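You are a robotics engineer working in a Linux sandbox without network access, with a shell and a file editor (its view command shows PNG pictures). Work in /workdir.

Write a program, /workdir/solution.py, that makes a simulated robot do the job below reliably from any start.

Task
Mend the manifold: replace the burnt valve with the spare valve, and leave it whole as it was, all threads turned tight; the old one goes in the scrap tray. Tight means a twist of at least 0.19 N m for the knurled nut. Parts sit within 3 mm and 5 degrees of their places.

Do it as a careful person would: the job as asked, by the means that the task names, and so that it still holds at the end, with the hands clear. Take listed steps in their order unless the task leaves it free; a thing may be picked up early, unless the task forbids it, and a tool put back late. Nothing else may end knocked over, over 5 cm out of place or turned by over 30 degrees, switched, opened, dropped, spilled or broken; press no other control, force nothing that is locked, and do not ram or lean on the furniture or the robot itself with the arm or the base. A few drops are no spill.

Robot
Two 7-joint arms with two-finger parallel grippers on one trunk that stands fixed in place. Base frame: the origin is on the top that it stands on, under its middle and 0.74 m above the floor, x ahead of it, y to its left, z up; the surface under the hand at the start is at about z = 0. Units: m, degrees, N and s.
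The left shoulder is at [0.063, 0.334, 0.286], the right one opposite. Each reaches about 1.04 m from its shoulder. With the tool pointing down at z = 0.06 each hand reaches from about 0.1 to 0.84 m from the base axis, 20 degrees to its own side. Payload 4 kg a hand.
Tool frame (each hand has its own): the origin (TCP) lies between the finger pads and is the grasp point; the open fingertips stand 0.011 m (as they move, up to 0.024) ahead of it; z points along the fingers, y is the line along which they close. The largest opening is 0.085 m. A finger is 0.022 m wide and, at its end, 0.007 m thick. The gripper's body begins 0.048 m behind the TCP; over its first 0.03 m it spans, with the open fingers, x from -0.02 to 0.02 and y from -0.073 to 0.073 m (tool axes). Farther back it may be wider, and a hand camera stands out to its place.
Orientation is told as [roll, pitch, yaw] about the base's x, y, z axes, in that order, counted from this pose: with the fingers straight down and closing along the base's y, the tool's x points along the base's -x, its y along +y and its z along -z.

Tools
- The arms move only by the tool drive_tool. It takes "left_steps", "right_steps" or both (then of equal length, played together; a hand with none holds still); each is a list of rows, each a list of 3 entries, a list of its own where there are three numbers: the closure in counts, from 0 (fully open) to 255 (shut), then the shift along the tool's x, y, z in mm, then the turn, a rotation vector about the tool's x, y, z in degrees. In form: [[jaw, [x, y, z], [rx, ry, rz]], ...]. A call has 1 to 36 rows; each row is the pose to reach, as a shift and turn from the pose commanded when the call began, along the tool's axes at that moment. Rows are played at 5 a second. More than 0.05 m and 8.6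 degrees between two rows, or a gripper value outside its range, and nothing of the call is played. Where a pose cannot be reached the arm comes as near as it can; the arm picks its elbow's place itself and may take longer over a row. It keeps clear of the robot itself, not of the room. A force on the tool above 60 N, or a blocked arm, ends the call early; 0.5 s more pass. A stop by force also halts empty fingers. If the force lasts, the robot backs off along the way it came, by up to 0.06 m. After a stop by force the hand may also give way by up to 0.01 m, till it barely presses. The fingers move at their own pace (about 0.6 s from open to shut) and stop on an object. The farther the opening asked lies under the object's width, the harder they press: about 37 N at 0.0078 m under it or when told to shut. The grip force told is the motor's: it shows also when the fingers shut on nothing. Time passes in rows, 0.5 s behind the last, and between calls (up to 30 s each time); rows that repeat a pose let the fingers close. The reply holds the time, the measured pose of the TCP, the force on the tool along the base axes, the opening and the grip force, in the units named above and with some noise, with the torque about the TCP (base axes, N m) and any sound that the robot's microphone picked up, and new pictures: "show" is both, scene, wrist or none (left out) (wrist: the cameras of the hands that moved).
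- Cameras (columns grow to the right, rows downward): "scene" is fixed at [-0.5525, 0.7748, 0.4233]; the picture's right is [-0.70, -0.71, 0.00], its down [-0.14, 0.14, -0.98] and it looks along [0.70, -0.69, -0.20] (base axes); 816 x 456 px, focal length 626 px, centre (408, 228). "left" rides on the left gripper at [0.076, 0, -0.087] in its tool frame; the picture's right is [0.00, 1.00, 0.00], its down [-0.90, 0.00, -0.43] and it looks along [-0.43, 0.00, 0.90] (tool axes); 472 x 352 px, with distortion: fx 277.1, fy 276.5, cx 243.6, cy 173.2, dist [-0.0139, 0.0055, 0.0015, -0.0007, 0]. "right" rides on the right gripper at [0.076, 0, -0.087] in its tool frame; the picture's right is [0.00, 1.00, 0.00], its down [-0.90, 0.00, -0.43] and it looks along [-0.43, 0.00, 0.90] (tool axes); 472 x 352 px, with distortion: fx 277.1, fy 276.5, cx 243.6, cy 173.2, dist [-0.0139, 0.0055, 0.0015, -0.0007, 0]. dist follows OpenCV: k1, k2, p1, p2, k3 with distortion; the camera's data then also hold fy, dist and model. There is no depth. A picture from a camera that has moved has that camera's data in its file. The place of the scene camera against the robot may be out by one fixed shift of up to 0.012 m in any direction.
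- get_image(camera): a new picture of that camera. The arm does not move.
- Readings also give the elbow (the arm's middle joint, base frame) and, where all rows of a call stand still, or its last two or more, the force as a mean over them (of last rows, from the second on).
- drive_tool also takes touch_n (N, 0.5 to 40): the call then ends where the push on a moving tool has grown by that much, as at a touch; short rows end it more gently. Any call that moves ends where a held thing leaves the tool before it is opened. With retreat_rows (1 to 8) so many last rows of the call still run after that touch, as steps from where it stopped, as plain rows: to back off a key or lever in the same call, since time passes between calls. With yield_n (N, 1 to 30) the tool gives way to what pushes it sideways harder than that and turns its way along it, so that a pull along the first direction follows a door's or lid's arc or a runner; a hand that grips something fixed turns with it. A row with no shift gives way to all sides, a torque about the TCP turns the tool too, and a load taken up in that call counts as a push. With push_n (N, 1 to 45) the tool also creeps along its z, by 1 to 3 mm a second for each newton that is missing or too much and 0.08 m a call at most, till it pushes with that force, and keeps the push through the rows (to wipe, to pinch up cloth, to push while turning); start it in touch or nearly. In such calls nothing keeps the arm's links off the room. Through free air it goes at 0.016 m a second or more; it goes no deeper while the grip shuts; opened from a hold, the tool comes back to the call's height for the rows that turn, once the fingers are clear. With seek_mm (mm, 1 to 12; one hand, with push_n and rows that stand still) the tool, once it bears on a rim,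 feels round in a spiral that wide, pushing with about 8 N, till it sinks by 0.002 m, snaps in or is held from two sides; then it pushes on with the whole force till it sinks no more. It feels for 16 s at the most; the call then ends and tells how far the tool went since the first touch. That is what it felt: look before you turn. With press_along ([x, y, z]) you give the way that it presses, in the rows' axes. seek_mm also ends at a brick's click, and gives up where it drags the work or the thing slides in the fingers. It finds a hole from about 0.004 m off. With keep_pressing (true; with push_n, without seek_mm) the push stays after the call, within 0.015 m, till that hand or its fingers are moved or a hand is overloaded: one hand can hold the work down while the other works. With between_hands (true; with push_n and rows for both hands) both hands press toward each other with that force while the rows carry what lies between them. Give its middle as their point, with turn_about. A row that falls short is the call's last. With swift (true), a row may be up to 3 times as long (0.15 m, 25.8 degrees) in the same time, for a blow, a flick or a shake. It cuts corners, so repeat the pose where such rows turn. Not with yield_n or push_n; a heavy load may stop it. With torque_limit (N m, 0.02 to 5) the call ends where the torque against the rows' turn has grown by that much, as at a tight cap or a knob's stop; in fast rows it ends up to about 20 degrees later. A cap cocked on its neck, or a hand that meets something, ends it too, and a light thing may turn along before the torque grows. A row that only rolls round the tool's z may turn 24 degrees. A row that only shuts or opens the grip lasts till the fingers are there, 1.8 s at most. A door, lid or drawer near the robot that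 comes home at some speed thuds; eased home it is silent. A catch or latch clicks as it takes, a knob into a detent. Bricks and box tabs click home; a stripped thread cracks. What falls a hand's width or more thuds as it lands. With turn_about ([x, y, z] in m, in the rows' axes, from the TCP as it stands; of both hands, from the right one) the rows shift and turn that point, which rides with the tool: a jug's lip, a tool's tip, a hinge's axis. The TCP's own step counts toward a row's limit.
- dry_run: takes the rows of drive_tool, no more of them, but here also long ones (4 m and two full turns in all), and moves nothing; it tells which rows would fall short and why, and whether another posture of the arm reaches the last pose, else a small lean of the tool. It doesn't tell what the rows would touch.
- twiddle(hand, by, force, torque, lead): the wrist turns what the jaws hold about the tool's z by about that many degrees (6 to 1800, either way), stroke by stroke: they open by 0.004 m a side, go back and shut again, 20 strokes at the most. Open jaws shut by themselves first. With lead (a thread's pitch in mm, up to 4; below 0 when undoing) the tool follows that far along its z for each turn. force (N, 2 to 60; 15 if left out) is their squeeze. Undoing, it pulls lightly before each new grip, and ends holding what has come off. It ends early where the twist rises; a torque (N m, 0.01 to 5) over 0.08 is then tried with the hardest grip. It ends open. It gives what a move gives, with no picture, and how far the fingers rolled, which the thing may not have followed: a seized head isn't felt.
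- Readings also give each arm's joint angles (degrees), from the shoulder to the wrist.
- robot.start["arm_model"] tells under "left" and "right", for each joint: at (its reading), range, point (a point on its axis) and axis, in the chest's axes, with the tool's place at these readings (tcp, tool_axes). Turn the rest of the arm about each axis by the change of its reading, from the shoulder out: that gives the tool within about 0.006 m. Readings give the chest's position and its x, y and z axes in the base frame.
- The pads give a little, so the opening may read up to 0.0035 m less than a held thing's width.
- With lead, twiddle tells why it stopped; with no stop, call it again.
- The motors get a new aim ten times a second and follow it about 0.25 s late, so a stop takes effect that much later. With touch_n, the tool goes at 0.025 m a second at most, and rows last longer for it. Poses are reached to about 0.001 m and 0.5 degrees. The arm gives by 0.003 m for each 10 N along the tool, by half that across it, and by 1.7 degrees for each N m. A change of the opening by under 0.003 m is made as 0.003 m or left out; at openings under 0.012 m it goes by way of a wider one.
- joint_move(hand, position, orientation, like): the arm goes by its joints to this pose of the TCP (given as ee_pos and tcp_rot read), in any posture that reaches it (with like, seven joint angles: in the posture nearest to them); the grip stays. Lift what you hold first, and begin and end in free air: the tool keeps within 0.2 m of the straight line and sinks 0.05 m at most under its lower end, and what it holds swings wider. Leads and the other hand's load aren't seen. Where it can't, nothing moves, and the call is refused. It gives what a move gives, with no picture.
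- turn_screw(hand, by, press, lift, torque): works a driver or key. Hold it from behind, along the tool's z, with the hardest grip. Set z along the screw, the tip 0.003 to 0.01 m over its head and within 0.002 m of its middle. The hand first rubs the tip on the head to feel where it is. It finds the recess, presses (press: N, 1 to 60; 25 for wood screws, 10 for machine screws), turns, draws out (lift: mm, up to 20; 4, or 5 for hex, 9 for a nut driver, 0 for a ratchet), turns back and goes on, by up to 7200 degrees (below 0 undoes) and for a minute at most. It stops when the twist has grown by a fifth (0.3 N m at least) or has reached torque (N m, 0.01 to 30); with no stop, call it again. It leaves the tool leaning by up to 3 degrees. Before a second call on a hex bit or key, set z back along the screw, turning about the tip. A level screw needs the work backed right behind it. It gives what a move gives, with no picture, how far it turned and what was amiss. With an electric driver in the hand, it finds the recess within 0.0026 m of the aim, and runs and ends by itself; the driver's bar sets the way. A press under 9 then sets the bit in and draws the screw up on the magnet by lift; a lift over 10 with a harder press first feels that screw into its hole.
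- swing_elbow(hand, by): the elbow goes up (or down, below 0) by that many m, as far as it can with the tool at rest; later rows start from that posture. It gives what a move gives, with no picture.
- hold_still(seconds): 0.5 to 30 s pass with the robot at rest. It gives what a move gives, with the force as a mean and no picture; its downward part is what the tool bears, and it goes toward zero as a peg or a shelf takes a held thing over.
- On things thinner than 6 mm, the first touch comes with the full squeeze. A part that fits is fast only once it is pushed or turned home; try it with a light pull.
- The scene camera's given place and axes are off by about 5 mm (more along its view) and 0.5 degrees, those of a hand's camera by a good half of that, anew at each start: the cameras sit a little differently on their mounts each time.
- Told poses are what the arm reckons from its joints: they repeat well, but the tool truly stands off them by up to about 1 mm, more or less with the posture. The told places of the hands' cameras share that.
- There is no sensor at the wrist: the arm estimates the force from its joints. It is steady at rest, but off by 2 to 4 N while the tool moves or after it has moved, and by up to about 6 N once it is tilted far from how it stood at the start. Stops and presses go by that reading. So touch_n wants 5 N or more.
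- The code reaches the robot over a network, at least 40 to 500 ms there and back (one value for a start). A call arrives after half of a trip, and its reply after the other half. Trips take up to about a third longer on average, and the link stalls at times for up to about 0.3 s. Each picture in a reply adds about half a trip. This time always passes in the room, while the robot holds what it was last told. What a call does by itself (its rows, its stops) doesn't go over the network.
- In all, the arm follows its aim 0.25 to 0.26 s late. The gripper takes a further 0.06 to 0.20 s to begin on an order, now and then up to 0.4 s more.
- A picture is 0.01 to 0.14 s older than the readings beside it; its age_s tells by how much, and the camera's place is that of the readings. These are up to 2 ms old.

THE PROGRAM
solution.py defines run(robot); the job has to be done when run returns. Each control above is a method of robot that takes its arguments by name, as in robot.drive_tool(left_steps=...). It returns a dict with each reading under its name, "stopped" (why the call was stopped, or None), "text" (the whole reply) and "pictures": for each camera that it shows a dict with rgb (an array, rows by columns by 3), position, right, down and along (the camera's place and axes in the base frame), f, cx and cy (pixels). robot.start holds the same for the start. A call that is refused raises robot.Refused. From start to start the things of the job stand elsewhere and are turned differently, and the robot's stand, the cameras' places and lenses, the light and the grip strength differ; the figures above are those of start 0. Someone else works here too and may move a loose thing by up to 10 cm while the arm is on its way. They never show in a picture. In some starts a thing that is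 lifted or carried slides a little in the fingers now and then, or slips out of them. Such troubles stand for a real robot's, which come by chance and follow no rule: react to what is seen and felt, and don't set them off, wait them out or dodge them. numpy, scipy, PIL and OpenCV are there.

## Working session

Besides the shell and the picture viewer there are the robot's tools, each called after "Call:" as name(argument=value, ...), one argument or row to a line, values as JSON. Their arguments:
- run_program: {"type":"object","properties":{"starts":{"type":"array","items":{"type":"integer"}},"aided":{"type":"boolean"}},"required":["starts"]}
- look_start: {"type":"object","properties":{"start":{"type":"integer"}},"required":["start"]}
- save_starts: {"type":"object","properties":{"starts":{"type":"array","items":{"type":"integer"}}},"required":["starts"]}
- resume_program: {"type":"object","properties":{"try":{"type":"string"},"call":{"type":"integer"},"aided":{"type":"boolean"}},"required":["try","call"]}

Start 0 reads:
time_s: 0.0
left_ee_pos: [0.4595, 0.0111, 0.3917]
left_tcp_rot: [0.0, 0.0, -0.1]
left_contact_force: [0.0, 0.0, 0.0]
left_torque: [0.0, 0.0, 0.0]
left_opening: 0.0853
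left_grip_force: 0.0
left_joint angles: [36.8, 28.4, -3.3, 53.4, 1.6, 98.2, 140.6]
left_elbow: [0.2229, 0.214, 0.6561]
right_ee_pos: [0.3883, -0.5079, 0.3913]
right_tcp_rot: [0.0, 0.0, 0.0]
right_contact_force: [0.0, 0.0, 0.0]
right_torque: [0.0, 0.0, 0.0]
right_opening: 0.0853
right_grip_force: 0.0
right_joint angles: [1.0, 8.5, 35.8, 83.2, -4.9, 90.0, -145.5]
right_elbow: [0.1259, -0.3352, 0.701]
chest position: [0.0001, -0.0, 0.2859]
chest axes: [[1.0, -0.0004, 0.0], [0.0004, 1.0, 0.0], [0.0, 0.0, 1.0]]
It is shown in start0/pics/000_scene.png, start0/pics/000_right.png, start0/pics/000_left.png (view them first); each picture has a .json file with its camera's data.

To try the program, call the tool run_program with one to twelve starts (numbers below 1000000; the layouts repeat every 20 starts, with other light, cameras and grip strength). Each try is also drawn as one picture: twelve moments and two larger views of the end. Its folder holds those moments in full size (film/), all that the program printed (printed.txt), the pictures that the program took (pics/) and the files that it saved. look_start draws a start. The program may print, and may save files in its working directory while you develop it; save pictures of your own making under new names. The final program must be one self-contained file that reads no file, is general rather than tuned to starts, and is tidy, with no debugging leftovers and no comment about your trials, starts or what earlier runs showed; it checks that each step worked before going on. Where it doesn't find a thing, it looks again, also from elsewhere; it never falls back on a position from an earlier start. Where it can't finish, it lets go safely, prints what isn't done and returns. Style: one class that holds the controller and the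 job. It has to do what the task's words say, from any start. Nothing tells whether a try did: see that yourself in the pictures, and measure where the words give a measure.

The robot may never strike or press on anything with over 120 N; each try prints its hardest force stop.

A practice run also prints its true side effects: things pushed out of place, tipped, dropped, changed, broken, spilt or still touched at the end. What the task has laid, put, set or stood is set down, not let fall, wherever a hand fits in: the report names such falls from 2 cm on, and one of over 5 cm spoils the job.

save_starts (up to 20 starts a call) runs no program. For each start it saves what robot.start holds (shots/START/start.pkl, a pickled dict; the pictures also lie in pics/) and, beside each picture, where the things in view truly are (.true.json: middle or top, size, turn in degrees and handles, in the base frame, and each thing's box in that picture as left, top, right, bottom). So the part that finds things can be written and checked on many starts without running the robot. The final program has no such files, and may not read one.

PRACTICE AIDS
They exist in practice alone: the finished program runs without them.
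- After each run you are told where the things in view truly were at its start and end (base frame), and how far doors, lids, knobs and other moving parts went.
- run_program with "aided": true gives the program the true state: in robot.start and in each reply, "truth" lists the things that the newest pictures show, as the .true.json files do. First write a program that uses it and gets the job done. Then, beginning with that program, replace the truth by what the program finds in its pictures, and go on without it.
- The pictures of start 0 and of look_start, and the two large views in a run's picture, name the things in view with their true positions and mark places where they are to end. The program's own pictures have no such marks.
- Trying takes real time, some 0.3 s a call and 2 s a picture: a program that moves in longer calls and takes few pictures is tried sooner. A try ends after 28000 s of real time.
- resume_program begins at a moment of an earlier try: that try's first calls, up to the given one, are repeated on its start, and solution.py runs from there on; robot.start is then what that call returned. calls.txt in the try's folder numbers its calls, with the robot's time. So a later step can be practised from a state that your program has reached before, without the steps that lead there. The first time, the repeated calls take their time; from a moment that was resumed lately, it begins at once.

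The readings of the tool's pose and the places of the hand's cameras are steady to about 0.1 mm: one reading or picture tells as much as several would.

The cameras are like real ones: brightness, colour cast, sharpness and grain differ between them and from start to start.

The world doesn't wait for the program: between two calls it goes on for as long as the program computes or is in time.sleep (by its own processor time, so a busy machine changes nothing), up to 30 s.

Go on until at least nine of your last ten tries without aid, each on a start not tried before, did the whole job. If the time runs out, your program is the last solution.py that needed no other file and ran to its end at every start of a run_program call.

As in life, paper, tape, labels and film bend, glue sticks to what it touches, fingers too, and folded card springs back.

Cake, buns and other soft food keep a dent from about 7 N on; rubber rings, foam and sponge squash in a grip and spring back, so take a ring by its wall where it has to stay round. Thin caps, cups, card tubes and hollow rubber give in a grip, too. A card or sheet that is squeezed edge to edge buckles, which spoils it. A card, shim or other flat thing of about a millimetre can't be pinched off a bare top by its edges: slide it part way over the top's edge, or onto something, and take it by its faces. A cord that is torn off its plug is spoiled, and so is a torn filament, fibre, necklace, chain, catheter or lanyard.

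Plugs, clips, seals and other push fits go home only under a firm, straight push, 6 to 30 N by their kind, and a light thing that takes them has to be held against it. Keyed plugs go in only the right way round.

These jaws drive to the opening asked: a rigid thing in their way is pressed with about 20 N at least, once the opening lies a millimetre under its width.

```bash
cd /workdir; ls -laR . | head -50; for f in start0/pics/*.json; do echo $f; cat $f; echo; done; nproc; free -g; python3 -V; pip list 2>/dev/null
```

```text
.:
total 16
drwxr-xr-x  4 agent agent 4096 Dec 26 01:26 .
drwxr-xr-x 22 root  root  4096 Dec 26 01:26 ..
drwxr-xr-x  2 agent agent 4096 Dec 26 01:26 pics
drwxr-xr-x  3 agent agent 4096 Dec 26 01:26 start0

./pics:
total 8
drwxr-xr-x 2 agent agent 4096 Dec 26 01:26 .
drwxr-xr-x 4 agent agent 4096 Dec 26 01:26 ..

./start0:
total 12
drwxr-xr-x 3 agent agent 4096 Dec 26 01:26 .
drwxr-xr-x 4 agent agent 4096 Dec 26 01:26 ..
drwxr-xr-x 2 agent agent 4096 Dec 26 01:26 pics

./start0/pics:
total 900
drwxr-xr-x 2 agent agent   4096 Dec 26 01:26 .
drwxr-xr-x 3 agent agent   4096 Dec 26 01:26 ..
-rw-r--r-- 1 agent agent    276 Jan  1  1970 000_left.json
-rw-r--r-- 1 agent agent 221000 Jan  1  1970 000_left.png
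-rw-r--r-- 1 agent agent    271 Jan  1  1970 000_right.json
-rw-r--r-- 1 agent agent 202875 Jan  1  1970 000_right.png
-rw-r--r-- 1 agent agent    199 Jan  1  1970 000_scene.json
-rw-r--r-- 1 agent agent 474184 Jan  1  1970 000_scene.png
start0/pics/000_left.json
{"position": [0.3821, 0.0111, 0.4788], "right": [0.0023, 1.0, -0.0014], "down": [0.9026, -0.0014, 0.4306], "along": [0.4306, -0.0022, -0.9026], "f": 277.1, "cx": 243.6, "cy": 173.2, "fy": 276.5, "dist": [-0.0139, 0.0055, 0.0015, -0.0007, 0], "model": "radial", "age_s": 0.039}
start0/pics/000_right.json
{"position": [0.3129, -0.5066, 0.4788], "right": [0.001, 1.0, -0.001], "down": [0.9029, -0.0005, 0.43], "along": [0.43, -0.0013, -0.9029], "f": 277.1, "cx": 243.6, "cy": 173.2, "fy": 276.5, "dist": [-0.0139, 0.0055, 0.0015, -0.0007, 0], "model": "radial", "age_s": 0.049}
start0/pics/000_scene.json
{"position": [-0.5525, 0.7748, 0.4233], "right": [-0.7045, -0.7097, 0.0], "down": [-0.1388, 0.1378, -0.9807], "along": [0.696, -0.6909, -0.1956], "f": 626.4, "cx": 408.0, "cy": 228.0, "age_s": 0.031}
2
               total        used        free      shared  buff/cache   available
Mem:               3           0           3           0           0           3
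Swap:              0           0           0
Python 3.13.15
```

View /workdir/start0/pics/000_scene.png

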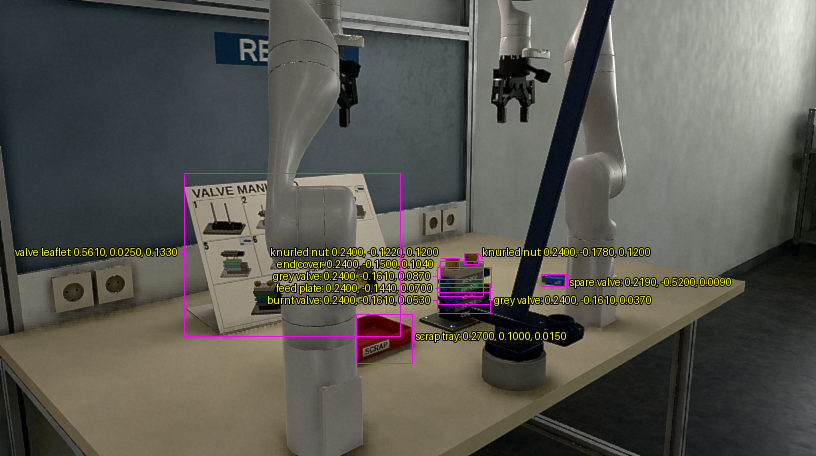

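View /workdir/start0/pics/000_left.png

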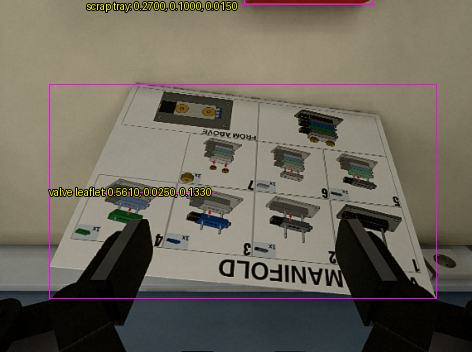

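View /workdir/start0/pics/000_right.png

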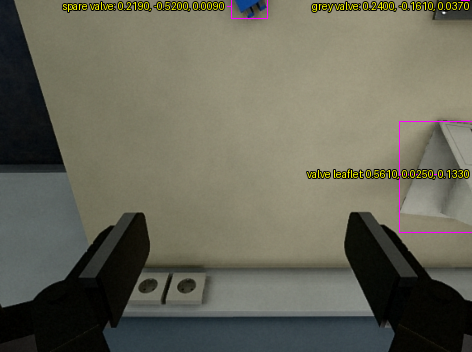

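Call:
save_starts(
  starts=[0,1,2,3,4,5,6,7,8,9,10,11,12,13,14,15,16,17,18,19],
)

```text
shots/0: start.pkl, pics/000_scene.true.json, pics/000_right.true.json, pics/000_left.true.json
shots/1: start.pkl, pics/000_scene.true.json, pics/000_right.true.json, pics/000_left.true.json
shots/2: start.pkl, pics/000_scene.true.json, pics/000_right.true.json, pics/000_left.true.json
shots/3: start.pkl, pics/000_scene.true.json, pics/000_right.true.json, pics/000_left.true.json
shots/4: start.pkl, pics/000_scene.true.json, pics/000_right.true.json, pics/000_left.true.json
shots/5: start.pkl, pics/000_scene.true.json, pics/000_right.true.json, pics/000_left.true.json
shots/6: start.pkl, pics/000_scene.true.json, pics/000_right.true.json, pics/000_left.true.json
shots/7: start.pkl, pics/000_scene.true.json, pics/000_right.true.json, pics/000_left.true.json
shots/8: start.pkl, pics/000_scene.true.json, pics/000_right.true.json, pics/000_left.true.json
shots/9: start.pkl, pics/000_scene.true.json, pics/000_right.true.json, pics/000_left.true.json
shots/10: start.pkl, pics/000_scene.true.json, pics/000_right.true.json, pics/000_left.true.json
shots/11: start.pkl, pics/000_scene.true.json, pics/000_right.true.json, pics/000_left.true.json
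shots/12: start.pkl, pics/000_scene.true.json, pics/000_right.true.json, pics/000_left.true.json
shots/13: start.pkl, pics/000_scene.true.json, pics/000_right.true.json, pics/000_left.true.json
shots/14: start.pkl, pics/000_scene.true.json, pics/000_right.true.json, pics/000_left.true.json
shots/15: start.pkl, pics/000_scene.true.json, pics/000_right.true.json, pics/000_left.true.json
shots/16: start.pkl, pics/000_scene.true.json, pics/000_right.true.json, pics/000_left.true.json
shots/17: start.pkl, pics/000_scene.true.json, pics/000_right.true.json, pics/000_left.true.json
shots/18: start.pkl, pics/000_scene.true.json, pics/000_right.true.json, pics/000_left.true.json
shots/19: start.pkl, pics/000_scene.true.json, pics/000_right.true.json, pics/000_left.true.json
```

```bash
cd /workdir; ls shots/0 shots/0/pics; cat shots/0/pics/000_scene.true.json; echo; python3 -c "
import pickle
d=pickle.load(open('shots/0/start.pkl','rb'))
for k,v in d.items():
    if k=='pictures':
        for c,p in v.items(): print(c,{a:(b if a!='rgb' else b.shape) for a,b in p.items()})
    else: print(k,repr(v))
import cv2,scipy,numpy
print(cv2.__version__,scipy.__version__,numpy.__version__)
"
```

```text
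shots/0:
pics
start.pkl

shots/0/pics:
000_left.json
000_left.png
000_left.true.json
000_right.json
000_right.png
000_right.true.json
000_scene.json
000_scene.png
000_scene.true.json
{"time_s": 0.0, "things": [{"name": "grey valve", "centre": [0.24, -0.161, 0.037], "size": [0.129, 0.042, 0.017], "yaw": -90.0, "tilt": 0, "foot_top_z": [0.028, 0.045], "box": [437, 292, 490, 313]}, {"name": "spare valve", "centre": [0.219, -0.52, 0.009], "size": [0.129, 0.042, 0.017], "yaw": -152.0, "tilt": 0, "foot_top_z": [0.0, 0.017], "box": [541, 274, 566, 286]}, {"name": "feed plate", "centre": [0.24, -0.144, 0.07], "size": [0.096, 0.042, 0.017], "yaw": -90.0, "tilt": 0, "foot_top_z": [0.062, 0.079], "box": [439, 279, 483, 296]}, {"name": "grey valve", "centre": [0.24, -0.161, 0.087], "size": [0.129, 0.042, 0.017], "yaw": -90.0, "tilt": 0, "foot_top_z": [0.079, 0.096], "box": [437, 267, 491, 287]}, {"name": "end cover", "centre": [0.24, -0.15, 0.104], "size": [0.084, 0.042, 0.016], "yaw": -90.0, "tilt": 0, "foot_top_z": [0.096, 0.112], "box": [440, 261, 483, 279]}, {"name": "knurled nut", "centre": [0.24, -0.122, 0.12], "size": [0.027, 0.027, 0.017], "yaw": -90.0, "tilt": 0, "foot_top_z": [0.112, 0.129], "box": [445, 258, 459, 269]}, {"name": "knurled nut", "centre": [0.24, -0.178, 0.12], "size": [0.027, 0.027, 0.017], "yaw": -90.0, "tilt": 0, "foot_top_z": [0.112, 0.129], "box": [464, 253, 478, 264]}, {"name": "burnt valve", "centre": [0.24, -0.161, 0.053], "size": [0.129, 0.042, 0.017], "yaw": -90.0, "tilt": 0, "foot_top_z": [0.045, 0.062], "box": [437, 283, 490, 304]}, {"name": "valve leaflet", "centre": [0.561, 0.025, 0.133], "size": [0.42, 0.193, 0.265], "yaw": -97.0, "tilt": 0, "foot_top_z": [0.0, 0.265], "box": [184, 173, 400, 336]}, {"name": "scrap tray", "centre": [0.27, 0.1,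 0.015], "size": [0.18, 0.11, 0.03], "yaw": -90.0, "tilt": 0, "foot_top_z": [0.0, 0.03], "box": [356, 314, 412, 363]}]}
stopped None
text 'time_s: 0.0\nleft_ee_pos: [0.4595, 0.0111, 0.3917]\nleft_tcp_rot: [0.0, 0.0, -0.1]\nleft_contact_force: [0.0, 0.0, 0.0]\nleft_torque: [0.0, 0.0, 0.0]\nleft_opening: 0.0853\nleft_grip_force: 0.0\nleft_joint angles: [36.8, 28.4, -3.3, 53.4, 1.6, 98.2, 140.6]\nleft_elbow: [0.2229, 0.214, 0.6561]\nright_ee_pos: [0.3883, -0.5079, 0.3913]\nright_tcp_rot: [0.0, 0.0, 0.0]\nright_contact_force: [0.0, 0.0, 0.0]\nright_torque: [0.0, 0.0, 0.0]\nright_opening: 0.0853\nright_grip_force: 0.0\nright_joint angles: [1.0, 8.5, 35.8, 83.2, -4.9, 90.0, -145.5]\nright_elbow: [0.1259, -0.3352, 0.701]\nchest position: [0.0001, -0.0, 0.2859]\nchest axes: [[1.0, -0.0004, 0.0], [0.0004, 1.0, 0.0], [0.0, 0.0, 1.0]]'
time_s 0.0
left_ee_pos [0.4595, 0.0111, 0.3917]
left_tcp_rot [0.0, 0.0, -0.1]
left_contact_force [0.0, 0.0, 0.0]
left_torque [0.0, 0.0, 0.0]
left_opening 0.0853
left_grip_force 0.0
left_joint angles [36.8, 28.4, -3.3, 53.4, 1.6, 98.2, 140.6]
left_elbow [0.2229, 0.214, 0.6561]
right_ee_pos [0.3883, -0.5079, 0.3913]
right_tcp_rot [0.0, 0.0, 0.0]
right_contact_force [0.0, 0.0, 0.0]
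right_torque [0.0, 0.0, 0.0]
right_opening 0.0853
right_grip_force 0.0
right_joint angles [1.0, 8.5, 35.8, 83.2, -4.9, 90.0, -145.5]
right_elbow [0.1259, -0.3352, 0.701]
chest position [0.0001, -0.0, 0.2859]
chest axes [[1.0, -0.0004, 0.0], [0.0004, 1.0, 0.0], [0.0, 0.0, 1.0]]
scene {'position': array([-0.5525,  0.7748,  0.4233]), 'right': array([-0.7045, -0.7097,  0.    ]), 'down': array([-0.1388,  0.1378, -0.9807]), 'along': array([ 0.696 , -0.6909, -0.1956]), 'f': 626.4, 'cx': 408.0, 'cy': 228.0, 'age_s': 0.031, 'rgb': (456, 816, 3)}
right {'position': array([ 0.3129, -0.5066,  0.4788]), 'right': array([ 0.001,  1.   , -0.001]), 'down': array([ 9.029e-01, -5.000e-04,  4.300e-01]), 'along': array([ 0.43  , -0.0013, -0.9029]), 'f': 277.1, 'cx': 243.6, 'cy': 173.2, 'fy': 276.5, 'dist': array([-0.0139,  0.0055,  0.0015, -0.0007,  0.    ]), 'model': 'radial', 'age_s': 0.049, 'rgb': (352, 472, 3)}
left {'position': array([0.3821, 0.0111, 0.4788]), 'right': array([ 0.0023,  1.    , -0.0014]), 'down': array([ 0.9026, -0.0014,  0.4306]), 'along': array([ 0.4306, -0.0022, -0.9026]), 'f': 277.1, 'cx': 243.6, 'cy': 173.2, 'fy': 276.5, 'dist': array([-0.0139,  0.0055,  0.0015, -0.0007,  0.    ]), 'model': 'radial', 'age_s': 0.039, 'rgb': (352, 472, 3)}
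arm_model {'left': {'at': [36.8, 28.43, -3.34, 53.38, 1.62, 98.17, 140.58], 'range': [[-175.0, 175.0], [-126.0, 126.0], [-175.0, 175.0], [2.0, 145.0], [-175.0, 175.0], [-117.0, 117.0], [-175.0, 175.0]], 'point': [[0.06, 0.33, -0.1283], [0.0632, 0.3343, 0.0], [0.1472, 0.2794, 0.185], [0.2234, 0.2145, 0.3702], [0.3784, 0.0784, 0.4002], [0.4592, 0.0115, 0.4154], [0.4592, 0.0113, 0.2479]], 'axis': [[0.0, 0.0, -1.0], [0.5991, 0.8007, 0.0], [0.3812, -0.2852, 0.8794], [0.6391, 0.7686, -0.0277], [0.7636, -0.6297, 0.143], [0.6362, 0.7715, 0.0002], [0.0008, -0.0004, -1.0]], 'slides': [False, False, False, False, False, False, False], 'tcp': [0.4594, 0.0112, 0.1059], 'tool_axes': [[-1.0, 0.0016, -0.0008], [0.0016, 1.0, -0.0004], [0.0008, -0.0004, -1.0]]}, 'right': {'at': [1.04, 8.45, 35.8, 83.16, -4.95, 89.96, -145.54], 'range': [[-175.0, 175.0], [-126.0, 126.0], [-175.0, 175.0], [2.0, 145.0], [-175.0, 175.0], [-117.0, 117.0], [-175.0, 175.0]], 'point': [[0.06, -0.33, -0.1283], [0.0601, -0.3354, 0.0], [0.0911, -0.3412, 0.2081], [0.1257, -0.3354, 0.4157], [0.3011, -0.4481, 0.415], [0.3885, -0.5079, 0.415], [0.3887, -0.5078, 0.2475]], 'axis': [[0.0, 0.0, 1.0], [-0.0181, 0.9998, 0.0], [-0.147, -0.0027, -0.9891], [0.5638, 0.8214, -0.086], [-0.8244, 0.566, 0.0005], [0.566, 0.8244, 0.0002], [-0.0003, 0.0, 1.0]], 'slides': [False, False, False, False, False, False, False], 'tcp': [0.3887, -0.5078, 0.1055], 'tool_axes': [[-1.0, 0.0001, -0.0003], [0.0001, 1.0, 0.0], [0.0003, 0.0, -1.0]]}}
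4.12.0 1.16.1 2.3.5
```

```bash
cd /workdir; python3 -c "
import json,pickle
for s in range(20):
    d=pickle.load(open(f'shots/{s}/start.pkl','rb'))
    print('--',s,d['left_ee_pos'],d['left_tcp_rot'],d['right_ee_pos'],d['right_tcp_rot'],d['chest position'],d['pictures']['scene']['position'])
    t={}
    for c in ['scene','left','right']:
        for th in json.load(open(f'shots/{s}/pics/000_{c}.true.json'))['things']:
            t[(th['name'],tuple(th['centre']))]=th
    for k,th in sorted(t.items(),key=lambda kv:(kv[0][0] in('spare valve','scrap tray','valve leaflet'),kv[0][1][2])):
        print('   ',th['name'],th['centre'],th['size'],th['yaw'])
"
```

```text
-- 0 [0.4595, 0.0111, 0.3917] [0.0, 0.0, -0.1] [0.3883, -0.5079, 0.3913] [0.0, 0.0, 0.0] [0.0001, -0.0, 0.2859] [-0.5525  0.7748  0.4233]
    grey valve [0.24, -0.161, 0.037] [0.129, 0.042, 0.017] -90.0
    burnt valve [0.24, -0.161, 0.053] [0.129, 0.042, 0.017] -90.0
    feed plate [0.24, -0.144, 0.07] [0.096, 0.042, 0.017] -90.0
    grey valve [0.24, -0.161, 0.087] [0.129, 0.042, 0.017] -90.0
    end cover [0.24, -0.15, 0.104] [0.084, 0.042, 0.016] -90.0
    knurled nut [0.24, -0.122, 0.12] [0.027, 0.027, 0.017] -90.0
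    knurled nut [0.24, -0.178, 0.12] [0.027, 0.027, 0.017] -90.0
    spare valve [0.219, -0.52, 0.009] [0.129, 0.042, 0.017] -152.0
    scrap tray [0.27, 0.1, 0.015] [0.18, 0.11, 0.03] -90.0
    valve leaflet [0.561, 0.025, 0.133] [0.42, 0.193, 0.265] -97.0
-- 1 [0.4262, 0.1728, 0.3498] [0.0, 0.0, 0.0] [0.3923, -0.2404, 0.3806] [0.1, -0.1, -0.1] [-0.0001, 0.0002, 0.2858] [ 0.0069 -0.0242  1.0204]Traceback (most recent call last):
  File "<string>", line 9, in <module>
    t[(th['name'],tuple(th['centre']))]=th
                        ~~^^^^^^^^^^
KeyError: 'centre'
```

```bash
cd /workdir; mkdir -p v; python3 -c "
import pickle,numpy as np,cv2
for g in range(5):
    rows=[]
    for s in range(g*4,g*4+4):
        d=pickle.load(open(f'shots/{s}/start.pkl','rb'))['pictures']
        a=d['scene']['rgb']
        l=cv2.resize(d['left']['rgb'],(611,456));r=cv2.resize(d['right']['rgb'],(611,456))
        rows.append(np.hstack([a,l,r]))
    cv2.imwrite(f'v/ov{g}.png',np.vstack(rows)[...,::-1])
"
```

```text
(no output)
```

```bash
cd /workdir; python3 -c "
import json,pickle
for s in range(20):
    d=pickle.load(open(f'shots/{s}/start.pkl','rb'))
    print('--',s,d['left_ee_pos'],d['left_tcp_rot'],d['right_ee_pos'],d['right_tcp_rot'],d['pictures']['scene']['position'])
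    t={}
    for c in ['scene','left','right']:
        for th in json.load(open(f'shots/{s}/pics/000_{c}.true.json'))['things']:
            if 'centre' not in th: print('   ??',c,th); continue
            t[(th['name'],tuple(th['centre']))]=th
    for k,th in sorted(t.items(),key=lambda kv:(kv[0][0] in('spare valve','scrap tray','valve leaflet'),kv[0][1][2])):
        print('   ',th['name'],th['centre'],th['size'] if s<3 or th['name']=='scrap tray' else '',th['yaw'])
"
```

```text
-- 0 [0.4595, 0.0111, 0.3917] [0.0, 0.0, -0.1] [0.3883, -0.5079, 0.3913] [0.0, 0.0, 0.0] [-0.5525  0.7748  0.4233]
    grey valve [0.24, -0.161, 0.037] [0.129, 0.042, 0.017] -90.0
    burnt valve [0.24, -0.161, 0.053] [0.129, 0.042, 0.017] -90.0
    feed plate [0.24, -0.144, 0.07] [0.096, 0.042, 0.017] -90.0
    grey valve [0.24, -0.161, 0.087] [0.129, 0.042, 0.017] -90.0
    end cover [0.24, -0.15, 0.104] [0.084, 0.042, 0.016] -90.0
    knurled nut [0.24, -0.122, 0.12] [0.027, 0.027, 0.017] -90.0
    knurled nut [0.24, -0.178, 0.12] [0.027, 0.027, 0.017] -90.0
    spare valve [0.219, -0.52, 0.009] [0.129, 0.042, 0.017] -152.0
    scrap tray [0.27, 0.1, 0.015] [0.18, 0.11, 0.03] -90.0
    valve leaflet [0.561, 0.025, 0.133] [0.42, 0.193, 0.265] -97.0
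-- 1 [0.4262, 0.1728, 0.3498] [0.0, 0.0, 0.0] [0.3923, -0.2404, 0.3806] [0.1, -0.1, -0.1] [ 0.0069 -0.0242  1.0204]
   ?? scene {'name': 'scrap tray', 'top': [0.27, 0.2, 0.004], 'size': [0.174, 0.104], 'yaw': -90.0}
   ?? left {'name': 'scrap tray', 'top': [0.27, 0.2, 0.004], 'size': [0.174, 0.104], 'yaw': -90.0}
   ?? right {'name': 'scrap tray', 'top': [0.27, 0.2, 0.004], 'size': [0.174, 0.104], 'yaw': -90.0}
    grey valve [0.24, -0.061, 0.037] [0.129, 0.042, 0.017] -90.0
    burnt valve [0.24, -0.061, 0.053] [0.129, 0.042, 0.017] -90.0
    feed plate [0.24, -0.044, 0.07] [0.096, 0.042, 0.017] -90.0
    grey valve [0.24, -0.061, 0.087] [0.129, 0.042, 0.017] -90.0
    end cover [0.24, -0.05, 0.104] [0.084, 0.042, 0.016] -90.0
    knurled nut [0.24, -0.022, 0.12] [0.027, 0.027, 0.017] -90.0
    knurled nut [0.24, -0.078, 0.12] [0.027, 0.027, 0.017] -90.0
    spare valve [0.233, -0.268, 0.009] [0.129, 0.042, 0.017] 7.0
    scrap tray [0.27, 0.2, 0.015] [0.18, 0.11, 0.03] -90.0
    valve leaflet [0.586, -0.107, 0.133] [0.42, 0.193, 0.265] -81.0
-- 2 [0.5419, -0.042, 0.2848] [0.0, 0.0, 0.0] [0.3333, -0.3172, 0.3916] [0.0, -0.1, -0.1] [ 0.0047 -0.8397  0.3872]
   ?? scene {'name': 'scrap tray', 'top': [0.27, 0.1, 0.004], 'size': [0.174, 0.104], 'yaw': -90.0}
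   ?? left {'name': 'scrap tray', 'top': [0.27, 0.1, 0.004], 'size': [0.174, 0.104], 'yaw': -90.0}
   ?? right {'name': 'scrap tray', 'top': [0.27, 0.1, 0.004], 'size': [0.174, 0.104], 'yaw': -90.0}
    grey valve [0.24, -0.161, 0.037] [0.129, 0.042, 0.017] -90.0
    burnt valve [0.24, -0.161, 0.053] [0.129, 0.042, 0.017] -90.0
    feed plate [0.24, -0.144, 0.07] [0.096, 0.042, 0.017] -90.0
    grey valve [0.24, -0.161, 0.087] [0.129, 0.042, 0.017] -90.0
    end cover [0.24, -0.15, 0.104] [0.084, 0.042, 0.016] -90.0
    knurled nut [0.24, -0.122, 0.12] [0.027, 0.027, 0.017] -90.0
    knurled nut [0.24, -0.178, 0.12] [0.027, 0.027, 0.017] -90.0
    spare valve [0.224, -0.343, 0.009] [0.129, 0.042, 0.017] -28.0
    scrap tray [0.27, 0.1, 0.015] [0.18, 0.11, 0.03] -90.0
    valve leaflet [0.533, -0.007, 0.133] [0.42, 0.193, 0.265] -91.0
-- 3 [0.4229, 0.1808, 0.3807] [0.0, 0.0, 0.0] [0.4689, -0.2751, 0.3274] [0.0, 0.0, -0.1] [-0.2246 -0.0457  1.3015]
   ?? scene {'name': 'scrap tray', 'top': [0.22, 0.2, 0.004], 'size': [0.174, 0.104], 'yaw': -90.0}
   ?? left {'name': 'scrap tray', 'top': [0.22, 0.2, 0.004], 'size': [0.174, 0.104], 'yaw': -90.0}
   ?? right {'name': 'scrap tray', 'top': [0.22, 0.2, 0.004], 'size': [0.174, 0.104], 'yaw': -90.0}
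    grey valve [0.19, -0.061, 0.037]  -90.0
    burnt valve [0.19, -0.061, 0.053]  -90.0
    feed plate [0.19, -0.044, 0.07]  -90.0
    grey valve [0.19, -0.061, 0.087]  -90.0
    end cover [0.19, -0.05, 0.104]  -90.0
    knurled nut [0.19, -0.022, 0.12]  -90.0
    knurled nut [0.19, -0.078, 0.12]  -90.0
    spare valve [0.288, -0.257, 0.009]  -108.0
    scrap tray [0.22, 0.2, 0.015] [0.18, 0.11, 0.03] -90.0
    valve leaflet [0.473, 0.071, 0.133]  -86.0
-- 4 [0.4246, 0.1758, 0.3431] [0.1, 0.0, -0.1] [0.4084, -0.2122, 0.3582] [0.0, -0.1, 0.0] [-0.108  -1.1396  0.3819]
    grey valve [0.24, -0.061, 0.037]  -90.0
    burnt valve [0.24, -0.061, 0.053]  -90.0
    feed plate [0.24, -0.044, 0.07]  -90.0
    grey valve [0.24, -0.061, 0.087]  -90.0
    end cover [0.24, -0.05, 0.104]  -90.0
    knurled nut [0.24, -0.022, 0.12]  -90.0
    knurled nut [0.24, -0.078, 0.12]  -90.0
    spare valve [0.185, -0.271, 0.009]  85.0
    scrap tray [0.27, 0.2, 0.015] [0.18, 0.11, 0.03] -90.0
    valve leaflet [0.55, -0.107, 0.133]  -90.0
-- 5 [0.419, 0.1894, 0.3573] [0.0, 0.0, -0.1] [0.333, -0.1742, 0.4098] [0.0, 0.0, 0.0] [-0.4217  0.456   0.402 ]
   ?? scene {'name': 'scrap tray', 'top': [0.27, 0.2, 0.004], 'size': [0.174, 0.104], 'yaw': -90.0}
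   ?? left {'name': 'scrap tray', 'top': [0.27, 0.2, 0.004], 'size': [0.174, 0.104], 'yaw': -90.0}
   ?? right {'name': 'scrap tray', 'top': [0.27, 0.2, 0.004], 'size': [0.174, 0.104], 'yaw': -90.0}
    grey valve [0.24, -0.061, 0.037]  -90.0
    burnt valve [0.24, -0.061, 0.053]  -90.0
    feed plate [0.24, -0.044, 0.07]  -90.0
    grey valve [0.24, -0.061, 0.087]  -90.0
    end cover [0.24, -0.05, 0.104]  -90.0
    knurled nut [0.24, -0.022, 0.12]  -90.0
    knurled nut [0.24, -0.078, 0.12]  -90.0
    spare valve [0.123, -0.183, 0.009]  129.0
    scrap tray [0.27, 0.2, 0.015] [0.18, 0.11, 0.03] -90.0
    valve leaflet [0.498, 0.047, 0.133]  -72.0
-- 6 [0.5392, 0.0654, 0.3404] [0.0, 0.0, -0.1] [0.4872, -0.3157, 0.3094] [0.1, -0.1, 0.0] [-0.5851  0.4898  0.7748]
   ?? scene {'name': 'scrap tray', 'top': [0.27, 0.15, 0.004], 'size': [0.174, 0.104], 'yaw': -90.0}
   ?? left {'name': 'scrap tray', 'top': [0.27, 0.15, 0.004], 'size': [0.174, 0.104], 'yaw': -90.0}
   ?? right {'name': 'scrap tray', 'top': [0.27, 0.15, 0.004], 'size': [0.174, 0.104], 'yaw': -90.0}
    grey valve [0.24, -0.111, 0.037]  -90.0
    burnt valve [0.24, -0.111, 0.053]  -90.0
    feed plate [0.24, -0.094, 0.07]  -90.0
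    grey valve [0.24, -0.111, 0.087]  -90.0
    end cover [0.24, -0.1, 0.104]  -90.0
    knurled nut [0.24, -0.072, 0.12]  -90.0
    knurled nut [0.24, -0.128, 0.12]  -90.0
    spare valve [0.189, -0.26, 0.009]  149.0
    scrap tray [0.27, 0.15, 0.015] [0.18, 0.11, 0.03] -90.0
    valve leaflet [0.505, -0.026, 0.133]  -73.0
-- 7 [0.4297, 0.1638, 0.3106] [0.0, -0.1, -0.1] [0.4284, -0.1671, 0.3236] [0.0, 0.0, -0.1] [-0.1186  0.0121  1.3418]
   ?? scene {'name': 'scrap tray', 'top': [0.27, 0.2, 0.004], 'size': [0.174, 0.104], 'yaw': -90.0}
   ?? left {'name': 'scrap tray', 'top': [0.27, 0.2, 0.004], 'size': [0.174, 0.104], 'yaw': -90.0}
   ?? right {'name': 'scrap tray', 'top': [0.27, 0.2, 0.004], 'size': [0.174, 0.104], 'yaw': -90.0}
    grey valve [0.24, -0.061, 0.037]  -90.0
    burnt valve [0.24, -0.061, 0.053]  -90.0
    feed plate [0.24, -0.044, 0.07]  -90.0
    grey valve [0.24, -0.061, 0.087]  -90.0
    end cover [0.24, -0.05, 0.104]  -90.0
    knurled nut [0.24, -0.022, 0.12]  -90.0
    knurled nut [0.24, -0.078, 0.12]  -90.0
    spare valve [0.143, -0.213, 0.009]  22.0
    scrap tray [0.27, 0.2, 0.015] [0.18, 0.11, 0.03] -90.0
    valve leaflet [0.575, -0.088, 0.133]  -85.0
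-- 8 [0.5432, 0.0031, 0.3381] [0.0, 0.0, -0.1] [0.4081, -0.4758, 0.3638] [0.0, 0.0, 0.0] [-0.0368 -0.0379  1.0034]
   ?? scene {'name': 'scrap tray', 'top': [0.27, 0.1, 0.004], 'size': [0.174, 0.104], 'yaw': -90.0}
   ?? left {'name': 'scrap tray', 'top': [0.27, 0.1, 0.004], 'size': [0.174, 0.104], 'yaw': -90.0}
   ?? right {'name': 'scrap tray', 'top': [0.27, 0.1, 0.004], 'size': [0.174, 0.104], 'yaw': -90.0}
    grey valve [0.24, -0.161, 0.037]  -90.0
    burnt valve [0.24, -0.161, 0.053]  -90.0
    feed plate [0.24, -0.144, 0.07]  -90.0
    grey valve [0.24, -0.161, 0.087]  -90.0
    end cover [0.24, -0.15, 0.104]  -90.0
    knurled nut [0.24, -0.122, 0.12]  -90.0
    knurled nut [0.24, -0.178, 0.12]  -90.0
    spare valve [0.242, -0.471, 0.009]  86.0
    scrap tray [0.27, 0.1, 0.015] [0.18, 0.11, 0.03] -90.0
    valve leaflet [0.609, -0.201, 0.133]  -91.0
-- 9 [0.453, -0.0799, 0.33] [0.0, 0.0, 0.0] [0.3824, -0.4964, 0.4026] [0.1, 0.1, 0.0] [-0.0733 -0.1328  1.0318]
   ?? scene {'name': 'scrap tray', 'top': [0.22, 0.1, 0.004], 'size': [0.174, 0.104], 'yaw': -90.0}
   ?? left {'name': 'scrap tray', 'top': [0.22, 0.1, 0.004], 'size': [0.174, 0.104], 'yaw': -90.0}
   ?? right {'name': 'scrap tray', 'top': [0.22, 0.1, 0.004], 'size': [0.174, 0.104], 'yaw': -90.0}
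    grey valve [0.19, -0.16, 0.037]  -90.0
    burnt valve [0.19, -0.16, 0.053]  -90.0
    feed plate [0.19, -0.144, 0.07]  -90.0
    grey valve [0.19, -0.161, 0.087]  -90.0
    end cover [0.19, -0.15, 0.104]  -90.0
    knurled nut [0.19, -0.122, 0.12]  -90.0
    knurled nut [0.19, -0.178, 0.12]  -90.0
    spare valve [0.234, -0.307, 0.009]  -39.0
    scrap tray [0.22, 0.1, 0.015] [0.18, 0.11, 0.03] -90.0
    valve leaflet [0.551, -0.14, 0.133]  -96.0
-- 10 [0.5431, -0.0249, 0.3194] [-0.1, 0.0, 0.0] [0.3875, -0.3809, 0.3211] [0.0, 0.0, 0.0] [ 0.0269 -0.1367  0.9856]
   ?? scene {'name': 'scrap tray', 'top': [0.27, 0.1, 0.004], 'size': [0.174, 0.104], 'yaw': -90.0}
   ?? left {'name': 'scrap tray', 'top': [0.27, 0.1, 0.004], 'size': [0.174, 0.104], 'yaw': -90.0}
   ?? right {'name': 'scrap tray', 'top': [0.27, 0.1, 0.004], 'size': [0.174, 0.104], 'yaw': -90.0}
    grey valve [0.24, -0.161, 0.037]  -90.0
    burnt valve [0.24, -0.161, 0.053]  -90.0
    feed plate [0.24, -0.144, 0.07]  -90.0
    grey valve [0.24, -0.161, 0.087]  -90.0
    end cover [0.24, -0.15, 0.104]  -90.0
    knurled nut [0.24, -0.122, 0.12]  -90.0
    knurled nut [0.24, -0.178, 0.12]  -90.0
    spare valve [0.304, -0.355, 0.009]  105.0
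    scrap tray [0.27, 0.1, 0.015] [0.18, 0.11, 0.03] -90.0
    valve leaflet [0.602, -0.209, 0.133]  -101.0
-- 11 [0.4582, 0.0415, 0.3849] [0.0, 0.0, 0.0] [0.354, -0.2936, 0.3467] [0.1, 0.0, 0.1] [-0.0018  0.0273  0.9864]
   ?? scene {'name': 'scrap tray', 'top': [0.27, 0.15, 0.004], 'size': [0.174, 0.104], 'yaw': -90.0}
   ?? left {'name': 'scrap tray', 'top': [0.27, 0.15, 0.004], 'size': [0.174, 0.104], 'yaw': -90.0}
   ?? right {'name': 'scrap tray', 'top': [0.27, 0.15, 0.004], 'size': [0.174, 0.104], 'yaw': -90.0}
    grey valve [0.24, -0.11, 0.037]  -90.0
    burnt valve [0.24, -0.11, 0.053]  -90.0
    feed plate [0.24, -0.094, 0.07]  -90.0
    grey valve [0.24, -0.111, 0.087]  -90.0
    end cover [0.24, -0.1, 0.104]  -90.0
    knurled nut [0.24, -0.072, 0.12]  -90.0
    knurled nut [0.24, -0.128, 0.12]  -90.0
    spare valve [0.48, -0.254, 0.009]  158.0
    scrap tray [0.27, 0.15, 0.015] [0.18, 0.11, 0.03] -90.0
    valve leaflet [0.583, 0.04, 0.133]  -86.0
-- 12 [0.5434, 0.0186, 0.3282] [0.0, 0.0, 0.0] [0.4005, -0.4827, 0.3876] [0.0, 0.0, 0.0] [-0.0638 -0.134   0.9995]
   ?? scene {'name': 'scrap tray', 'top': [0.27, 0.1, 0.004], 'size': [0.174, 0.104], 'yaw': -90.0}
   ?? left {'name': 'scrap tray', 'top': [0.27, 0.1, 0.004], 'size': [0.174, 0.104], 'yaw': -90.0}
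   ?? right {'name': 'scrap tray', 'top': [0.27, 0.1, 0.004], 'size': [0.174, 0.104], 'yaw': -90.0}
    grey valve [0.24, -0.16, 0.037]  -90.0
    burnt valve [0.24, -0.16, 0.053]  -90.0
    feed plate [0.24, -0.144, 0.07]  -90.0
    grey valve [0.24, -0.161, 0.087]  -90.0
    end cover [0.24, -0.15, 0.104]  -90.0
    knurled nut [0.24, -0.122, 0.12]  -90.0
    knurled nut [0.24, -0.178, 0.12]  -90.0
    spare valve [0.253, -0.308, 0.009]  43.0
    scrap tray [0.27, 0.1, 0.015] [0.18, 0.11, 0.03] -90.0
    valve leaflet [0.573, 0.031, 0.133]  -88.0
-- 13 [0.4161, 0.196, 0.3112] [0.0, 0.0, 0.1] [0.3218, -0.195, 0.4117] [0.0, 0.0, 0.0] [-0.398   0.8001  0.8282]
   ?? scene {'name': 'scrap tray', 'top': [0.27, 0.2, 0.004], 'size': [0.174, 0.104], 'yaw': -90.0}
   ?? left {'name': 'scrap tray', 'top': [0.27, 0.2, 0.004], 'size': [0.174, 0.104], 'yaw': -90.0}
   ?? right {'name': 'scrap tray', 'top': [0.27, 0.2, 0.004], 'size': [0.174, 0.104], 'yaw': -90.0}
    grey valve [0.24, -0.061, 0.037]  -90.0
    burnt valve [0.24, -0.061, 0.053]  -90.0
    feed plate [0.24, -0.044, 0.07]  -90.0
    grey valve [0.24, -0.061, 0.087]  -90.0
    end cover [0.24, -0.05, 0.104]  -90.0
    knurled nut [0.24, -0.022, 0.12]  -90.0
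    knurled nut [0.24, -0.078, 0.12]  -90.0
    spare valve [0.092, -0.169, 0.009]  18.0
    scrap tray [0.27, 0.2, 0.015] [0.18, 0.11, 0.03] -90.0
    valve leaflet [0.549, 0.056, 0.133]  -91.0
-- 14 [0.4579, -0.0411, 0.3859] [0.0, 0.1, 0.0] [0.3905, -0.4903, 0.3628] [0.0, 0.0, 0.0] [0.3489 0.707  0.3903]
   ?? scene {'name': 'scrap tray', 'top': [0.27, 0.1, 0.004], 'size': [0.174, 0.104], 'yaw': -90.0}
   ?? left {'name': 'scrap tray', 'top': [0.27, 0.1, 0.004], 'size': [0.174, 0.104], 'yaw': -90.0}
   ?? right {'name': 'scrap tray', 'top': [0.27, 0.1, 0.004], 'size': [0.174, 0.104], 'yaw': -90.0}
    grey valve [0.24, -0.16, 0.037]  -90.0
    burnt valve [0.24, -0.16, 0.053]  -90.0
    feed plate [0.24, -0.144, 0.07]  -90.0
    grey valve [0.24, -0.161, 0.087]  -90.0
    end cover [0.24, -0.15, 0.104]  -90.0
    knurled nut [0.24, -0.122, 0.12]  -90.0
    knurled nut [0.24, -0.178, 0.12]  -90.0
    spare valve [0.206, -0.295, 0.009]  -149.0
    scrap tray [0.27, 0.1, 0.015] [0.18, 0.11, 0.03] -90.0
    valve leaflet [0.6, -0.011, 0.133]  -105.0
-- 15 [0.4566, -0.0588, 0.3794] [0.0, 0.0, 0.1] [0.4326, -0.5192, 0.384] [0.0, 0.0, 0.0] [-0.2389 -0.113   1.3677]
   ?? scene {'name': 'scrap tray', 'top': [0.22, 0.1, 0.004], 'size': [0.174, 0.104], 'yaw': -90.0}
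   ?? left {'name': 'scrap tray', 'top': [0.22, 0.1, 0.004], 'size': [0.174, 0.104], 'yaw': -90.0}
   ?? right {'name': 'scrap tray', 'top': [0.22, 0.1, 0.004], 'size': [0.174, 0.104], 'yaw': -90.0}
    grey valve [0.19, -0.161, 0.037]  -90.0
    burnt valve [0.19, -0.161, 0.053]  -90.0
    feed plate [0.19, -0.144, 0.07]  -90.0
    grey valve [0.19, -0.161, 0.087]  -90.0
    end cover [0.19, -0.15, 0.104]  -90.0
    knurled nut [0.19, -0.122, 0.12]  -90.0
    knurled nut [0.19, -0.178, 0.12]  -90.0
    spare valve [0.306, -0.323, 0.009]  -135.0
    valve leaflet [0.562, -0.159, 0.133]  -86.0
-- 16 [0.365, 0.092, 0.4089] [-0.1, -0.2, -0.1] [0.4866, -0.2434, 0.3282] [0.0, -0.1, -0.1] [-0.2905  0.5274  0.4885]
   ?? scene {'name': 'scrap tray', 'top': [0.27, 0.2, 0.004], 'size': [0.174, 0.104], 'yaw': -90.0}
   ?? left {'name': 'scrap tray', 'top': [0.27, 0.2, 0.004], 'size': [0.174, 0.104], 'yaw': -90.0}
   ?? right {'name': 'scrap tray', 'top': [0.27, 0.2, 0.004], 'size': [0.174, 0.104], 'yaw': -90.0}
    grey valve [0.24, -0.061, 0.037]  -90.0
    burnt valve [0.24, -0.061, 0.053]  -90.0
    feed plate [0.24, -0.044, 0.07]  -90.0
    grey valve [0.24, -0.061, 0.087]  -90.0
    end cover [0.24, -0.05, 0.104]  -90.0
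    knurled nut [0.24, -0.022, 0.12]  -90.0
    knurled nut [0.24, -0.078, 0.12]  -90.0
    spare valve [0.163, -0.295, 0.009]  -70.0
    scrap tray [0.27, 0.2, 0.015] [0.18, 0.11, 0.03] -90.0
    valve leaflet [0.625, -0.102, 0.133]  -81.0
-- 17 [0.3552, 0.2927, 0.4066] [-0.1, -0.1, -0.1] [0.3756, -0.0086, 0.2845] [0.0, 0.1, 0.0] [-0.3078 -0.2384  0.7155]
   ?? scene {'name': 'scrap tray', 'top': [0.27, 0.3, 0.004], 'size': [0.174, 0.104], 'yaw': -90.0}
   ?? left {'name': 'scrap tray', 'top': [0.27, 0.3, 0.004], 'size': [0.174, 0.104], 'yaw': -90.0}
   ?? right {'name': 'scrap tray', 'top': [0.27, 0.3, 0.004], 'size': [0.174, 0.104], 'yaw': -90.0}
    grey valve [0.24, 0.039, 0.037]  -90.0
    burnt valve [0.24, 0.039, 0.053]  -90.0
    feed plate [0.24, 0.056, 0.07]  -90.0
    grey valve [0.24, 0.039, 0.087]  -90.0
    end cover [0.24, 0.05, 0.104]  -90.0
    knurled nut [0.24, 0.078, 0.12]  -90.0
    knurled nut [0.24, 0.022, 0.12]  -90.0
    spare valve [0.156, -0.162, 0.009]  -15.0
    scrap tray [0.27, 0.3, 0.015] [0.18, 0.11, 0.03] -90.0
    valve leaflet [0.589, 0.149, 0.133]  -103.0
-- 18 [0.4566, -0.0578, 0.4122] [0.0, -0.1, 0.1] [0.4611, -0.4678, 0.3712] [0.0, 0.0, 0.0] [ 0.0034 -0.1264  1.0454]
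   ?? scene {'name': 'scrap tray', 'top': [0.27, 0.1, 0.004], 'size': [0.174, 0.104], 'yaw': -90.0}
   ?? left {'name': 'scrap tray', 'top': [0.27, 0.1, 0.004], 'size': [0.174, 0.104], 'yaw': -90.0}
   ?? right {'name': 'scrap tray', 'top': [0.27, 0.1, 0.004], 'size': [0.174, 0.104], 'yaw': -90.0}
    grey valve [0.24, -0.16, 0.037]  -90.0
    burnt valve [0.24, -0.16, 0.053]  -90.0
    feed plate [0.24, -0.144, 0.07]  -90.0
    grey valve [0.24, -0.161, 0.087]  -90.0
    end cover [0.24, -0.15, 0.104]  -90.0
    knurled nut [0.24, -0.122, 0.12]  -90.0
    knurled nut [0.24, -0.178, 0.12]  -90.0
    spare valve [0.289, -0.272, 0.009]  -121.0
    valve leaflet [0.547, -0.038, 0.133]  -100.0
-- 19 [0.4574, -0.0452, 0.4071] [0.0, 0.0, 0.0] [0.4452, -0.4413, 0.3499] [0.0, -0.1, 0.0] [-0.448   0.7953  0.5555]
    grey valve [0.24, -0.16, 0.037]  -90.0
    burnt valve [0.24, -0.16, 0.053]  -90.0
    feed plate [0.24, -0.144, 0.07]  -90.0
    grey valve [0.24, -0.161, 0.087]  -90.0
    end cover [0.24, -0.15, 0.104]  -90.0
    knurled nut [0.24, -0.122, 0.12]  -90.0
    knurled nut [0.24, -0.178, 0.12]  -90.0
    spare valve [0.211, -0.301, 0.009]  -19.0
    valve leaflet [0.538, -0.219, 0.133]  -97.0
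```

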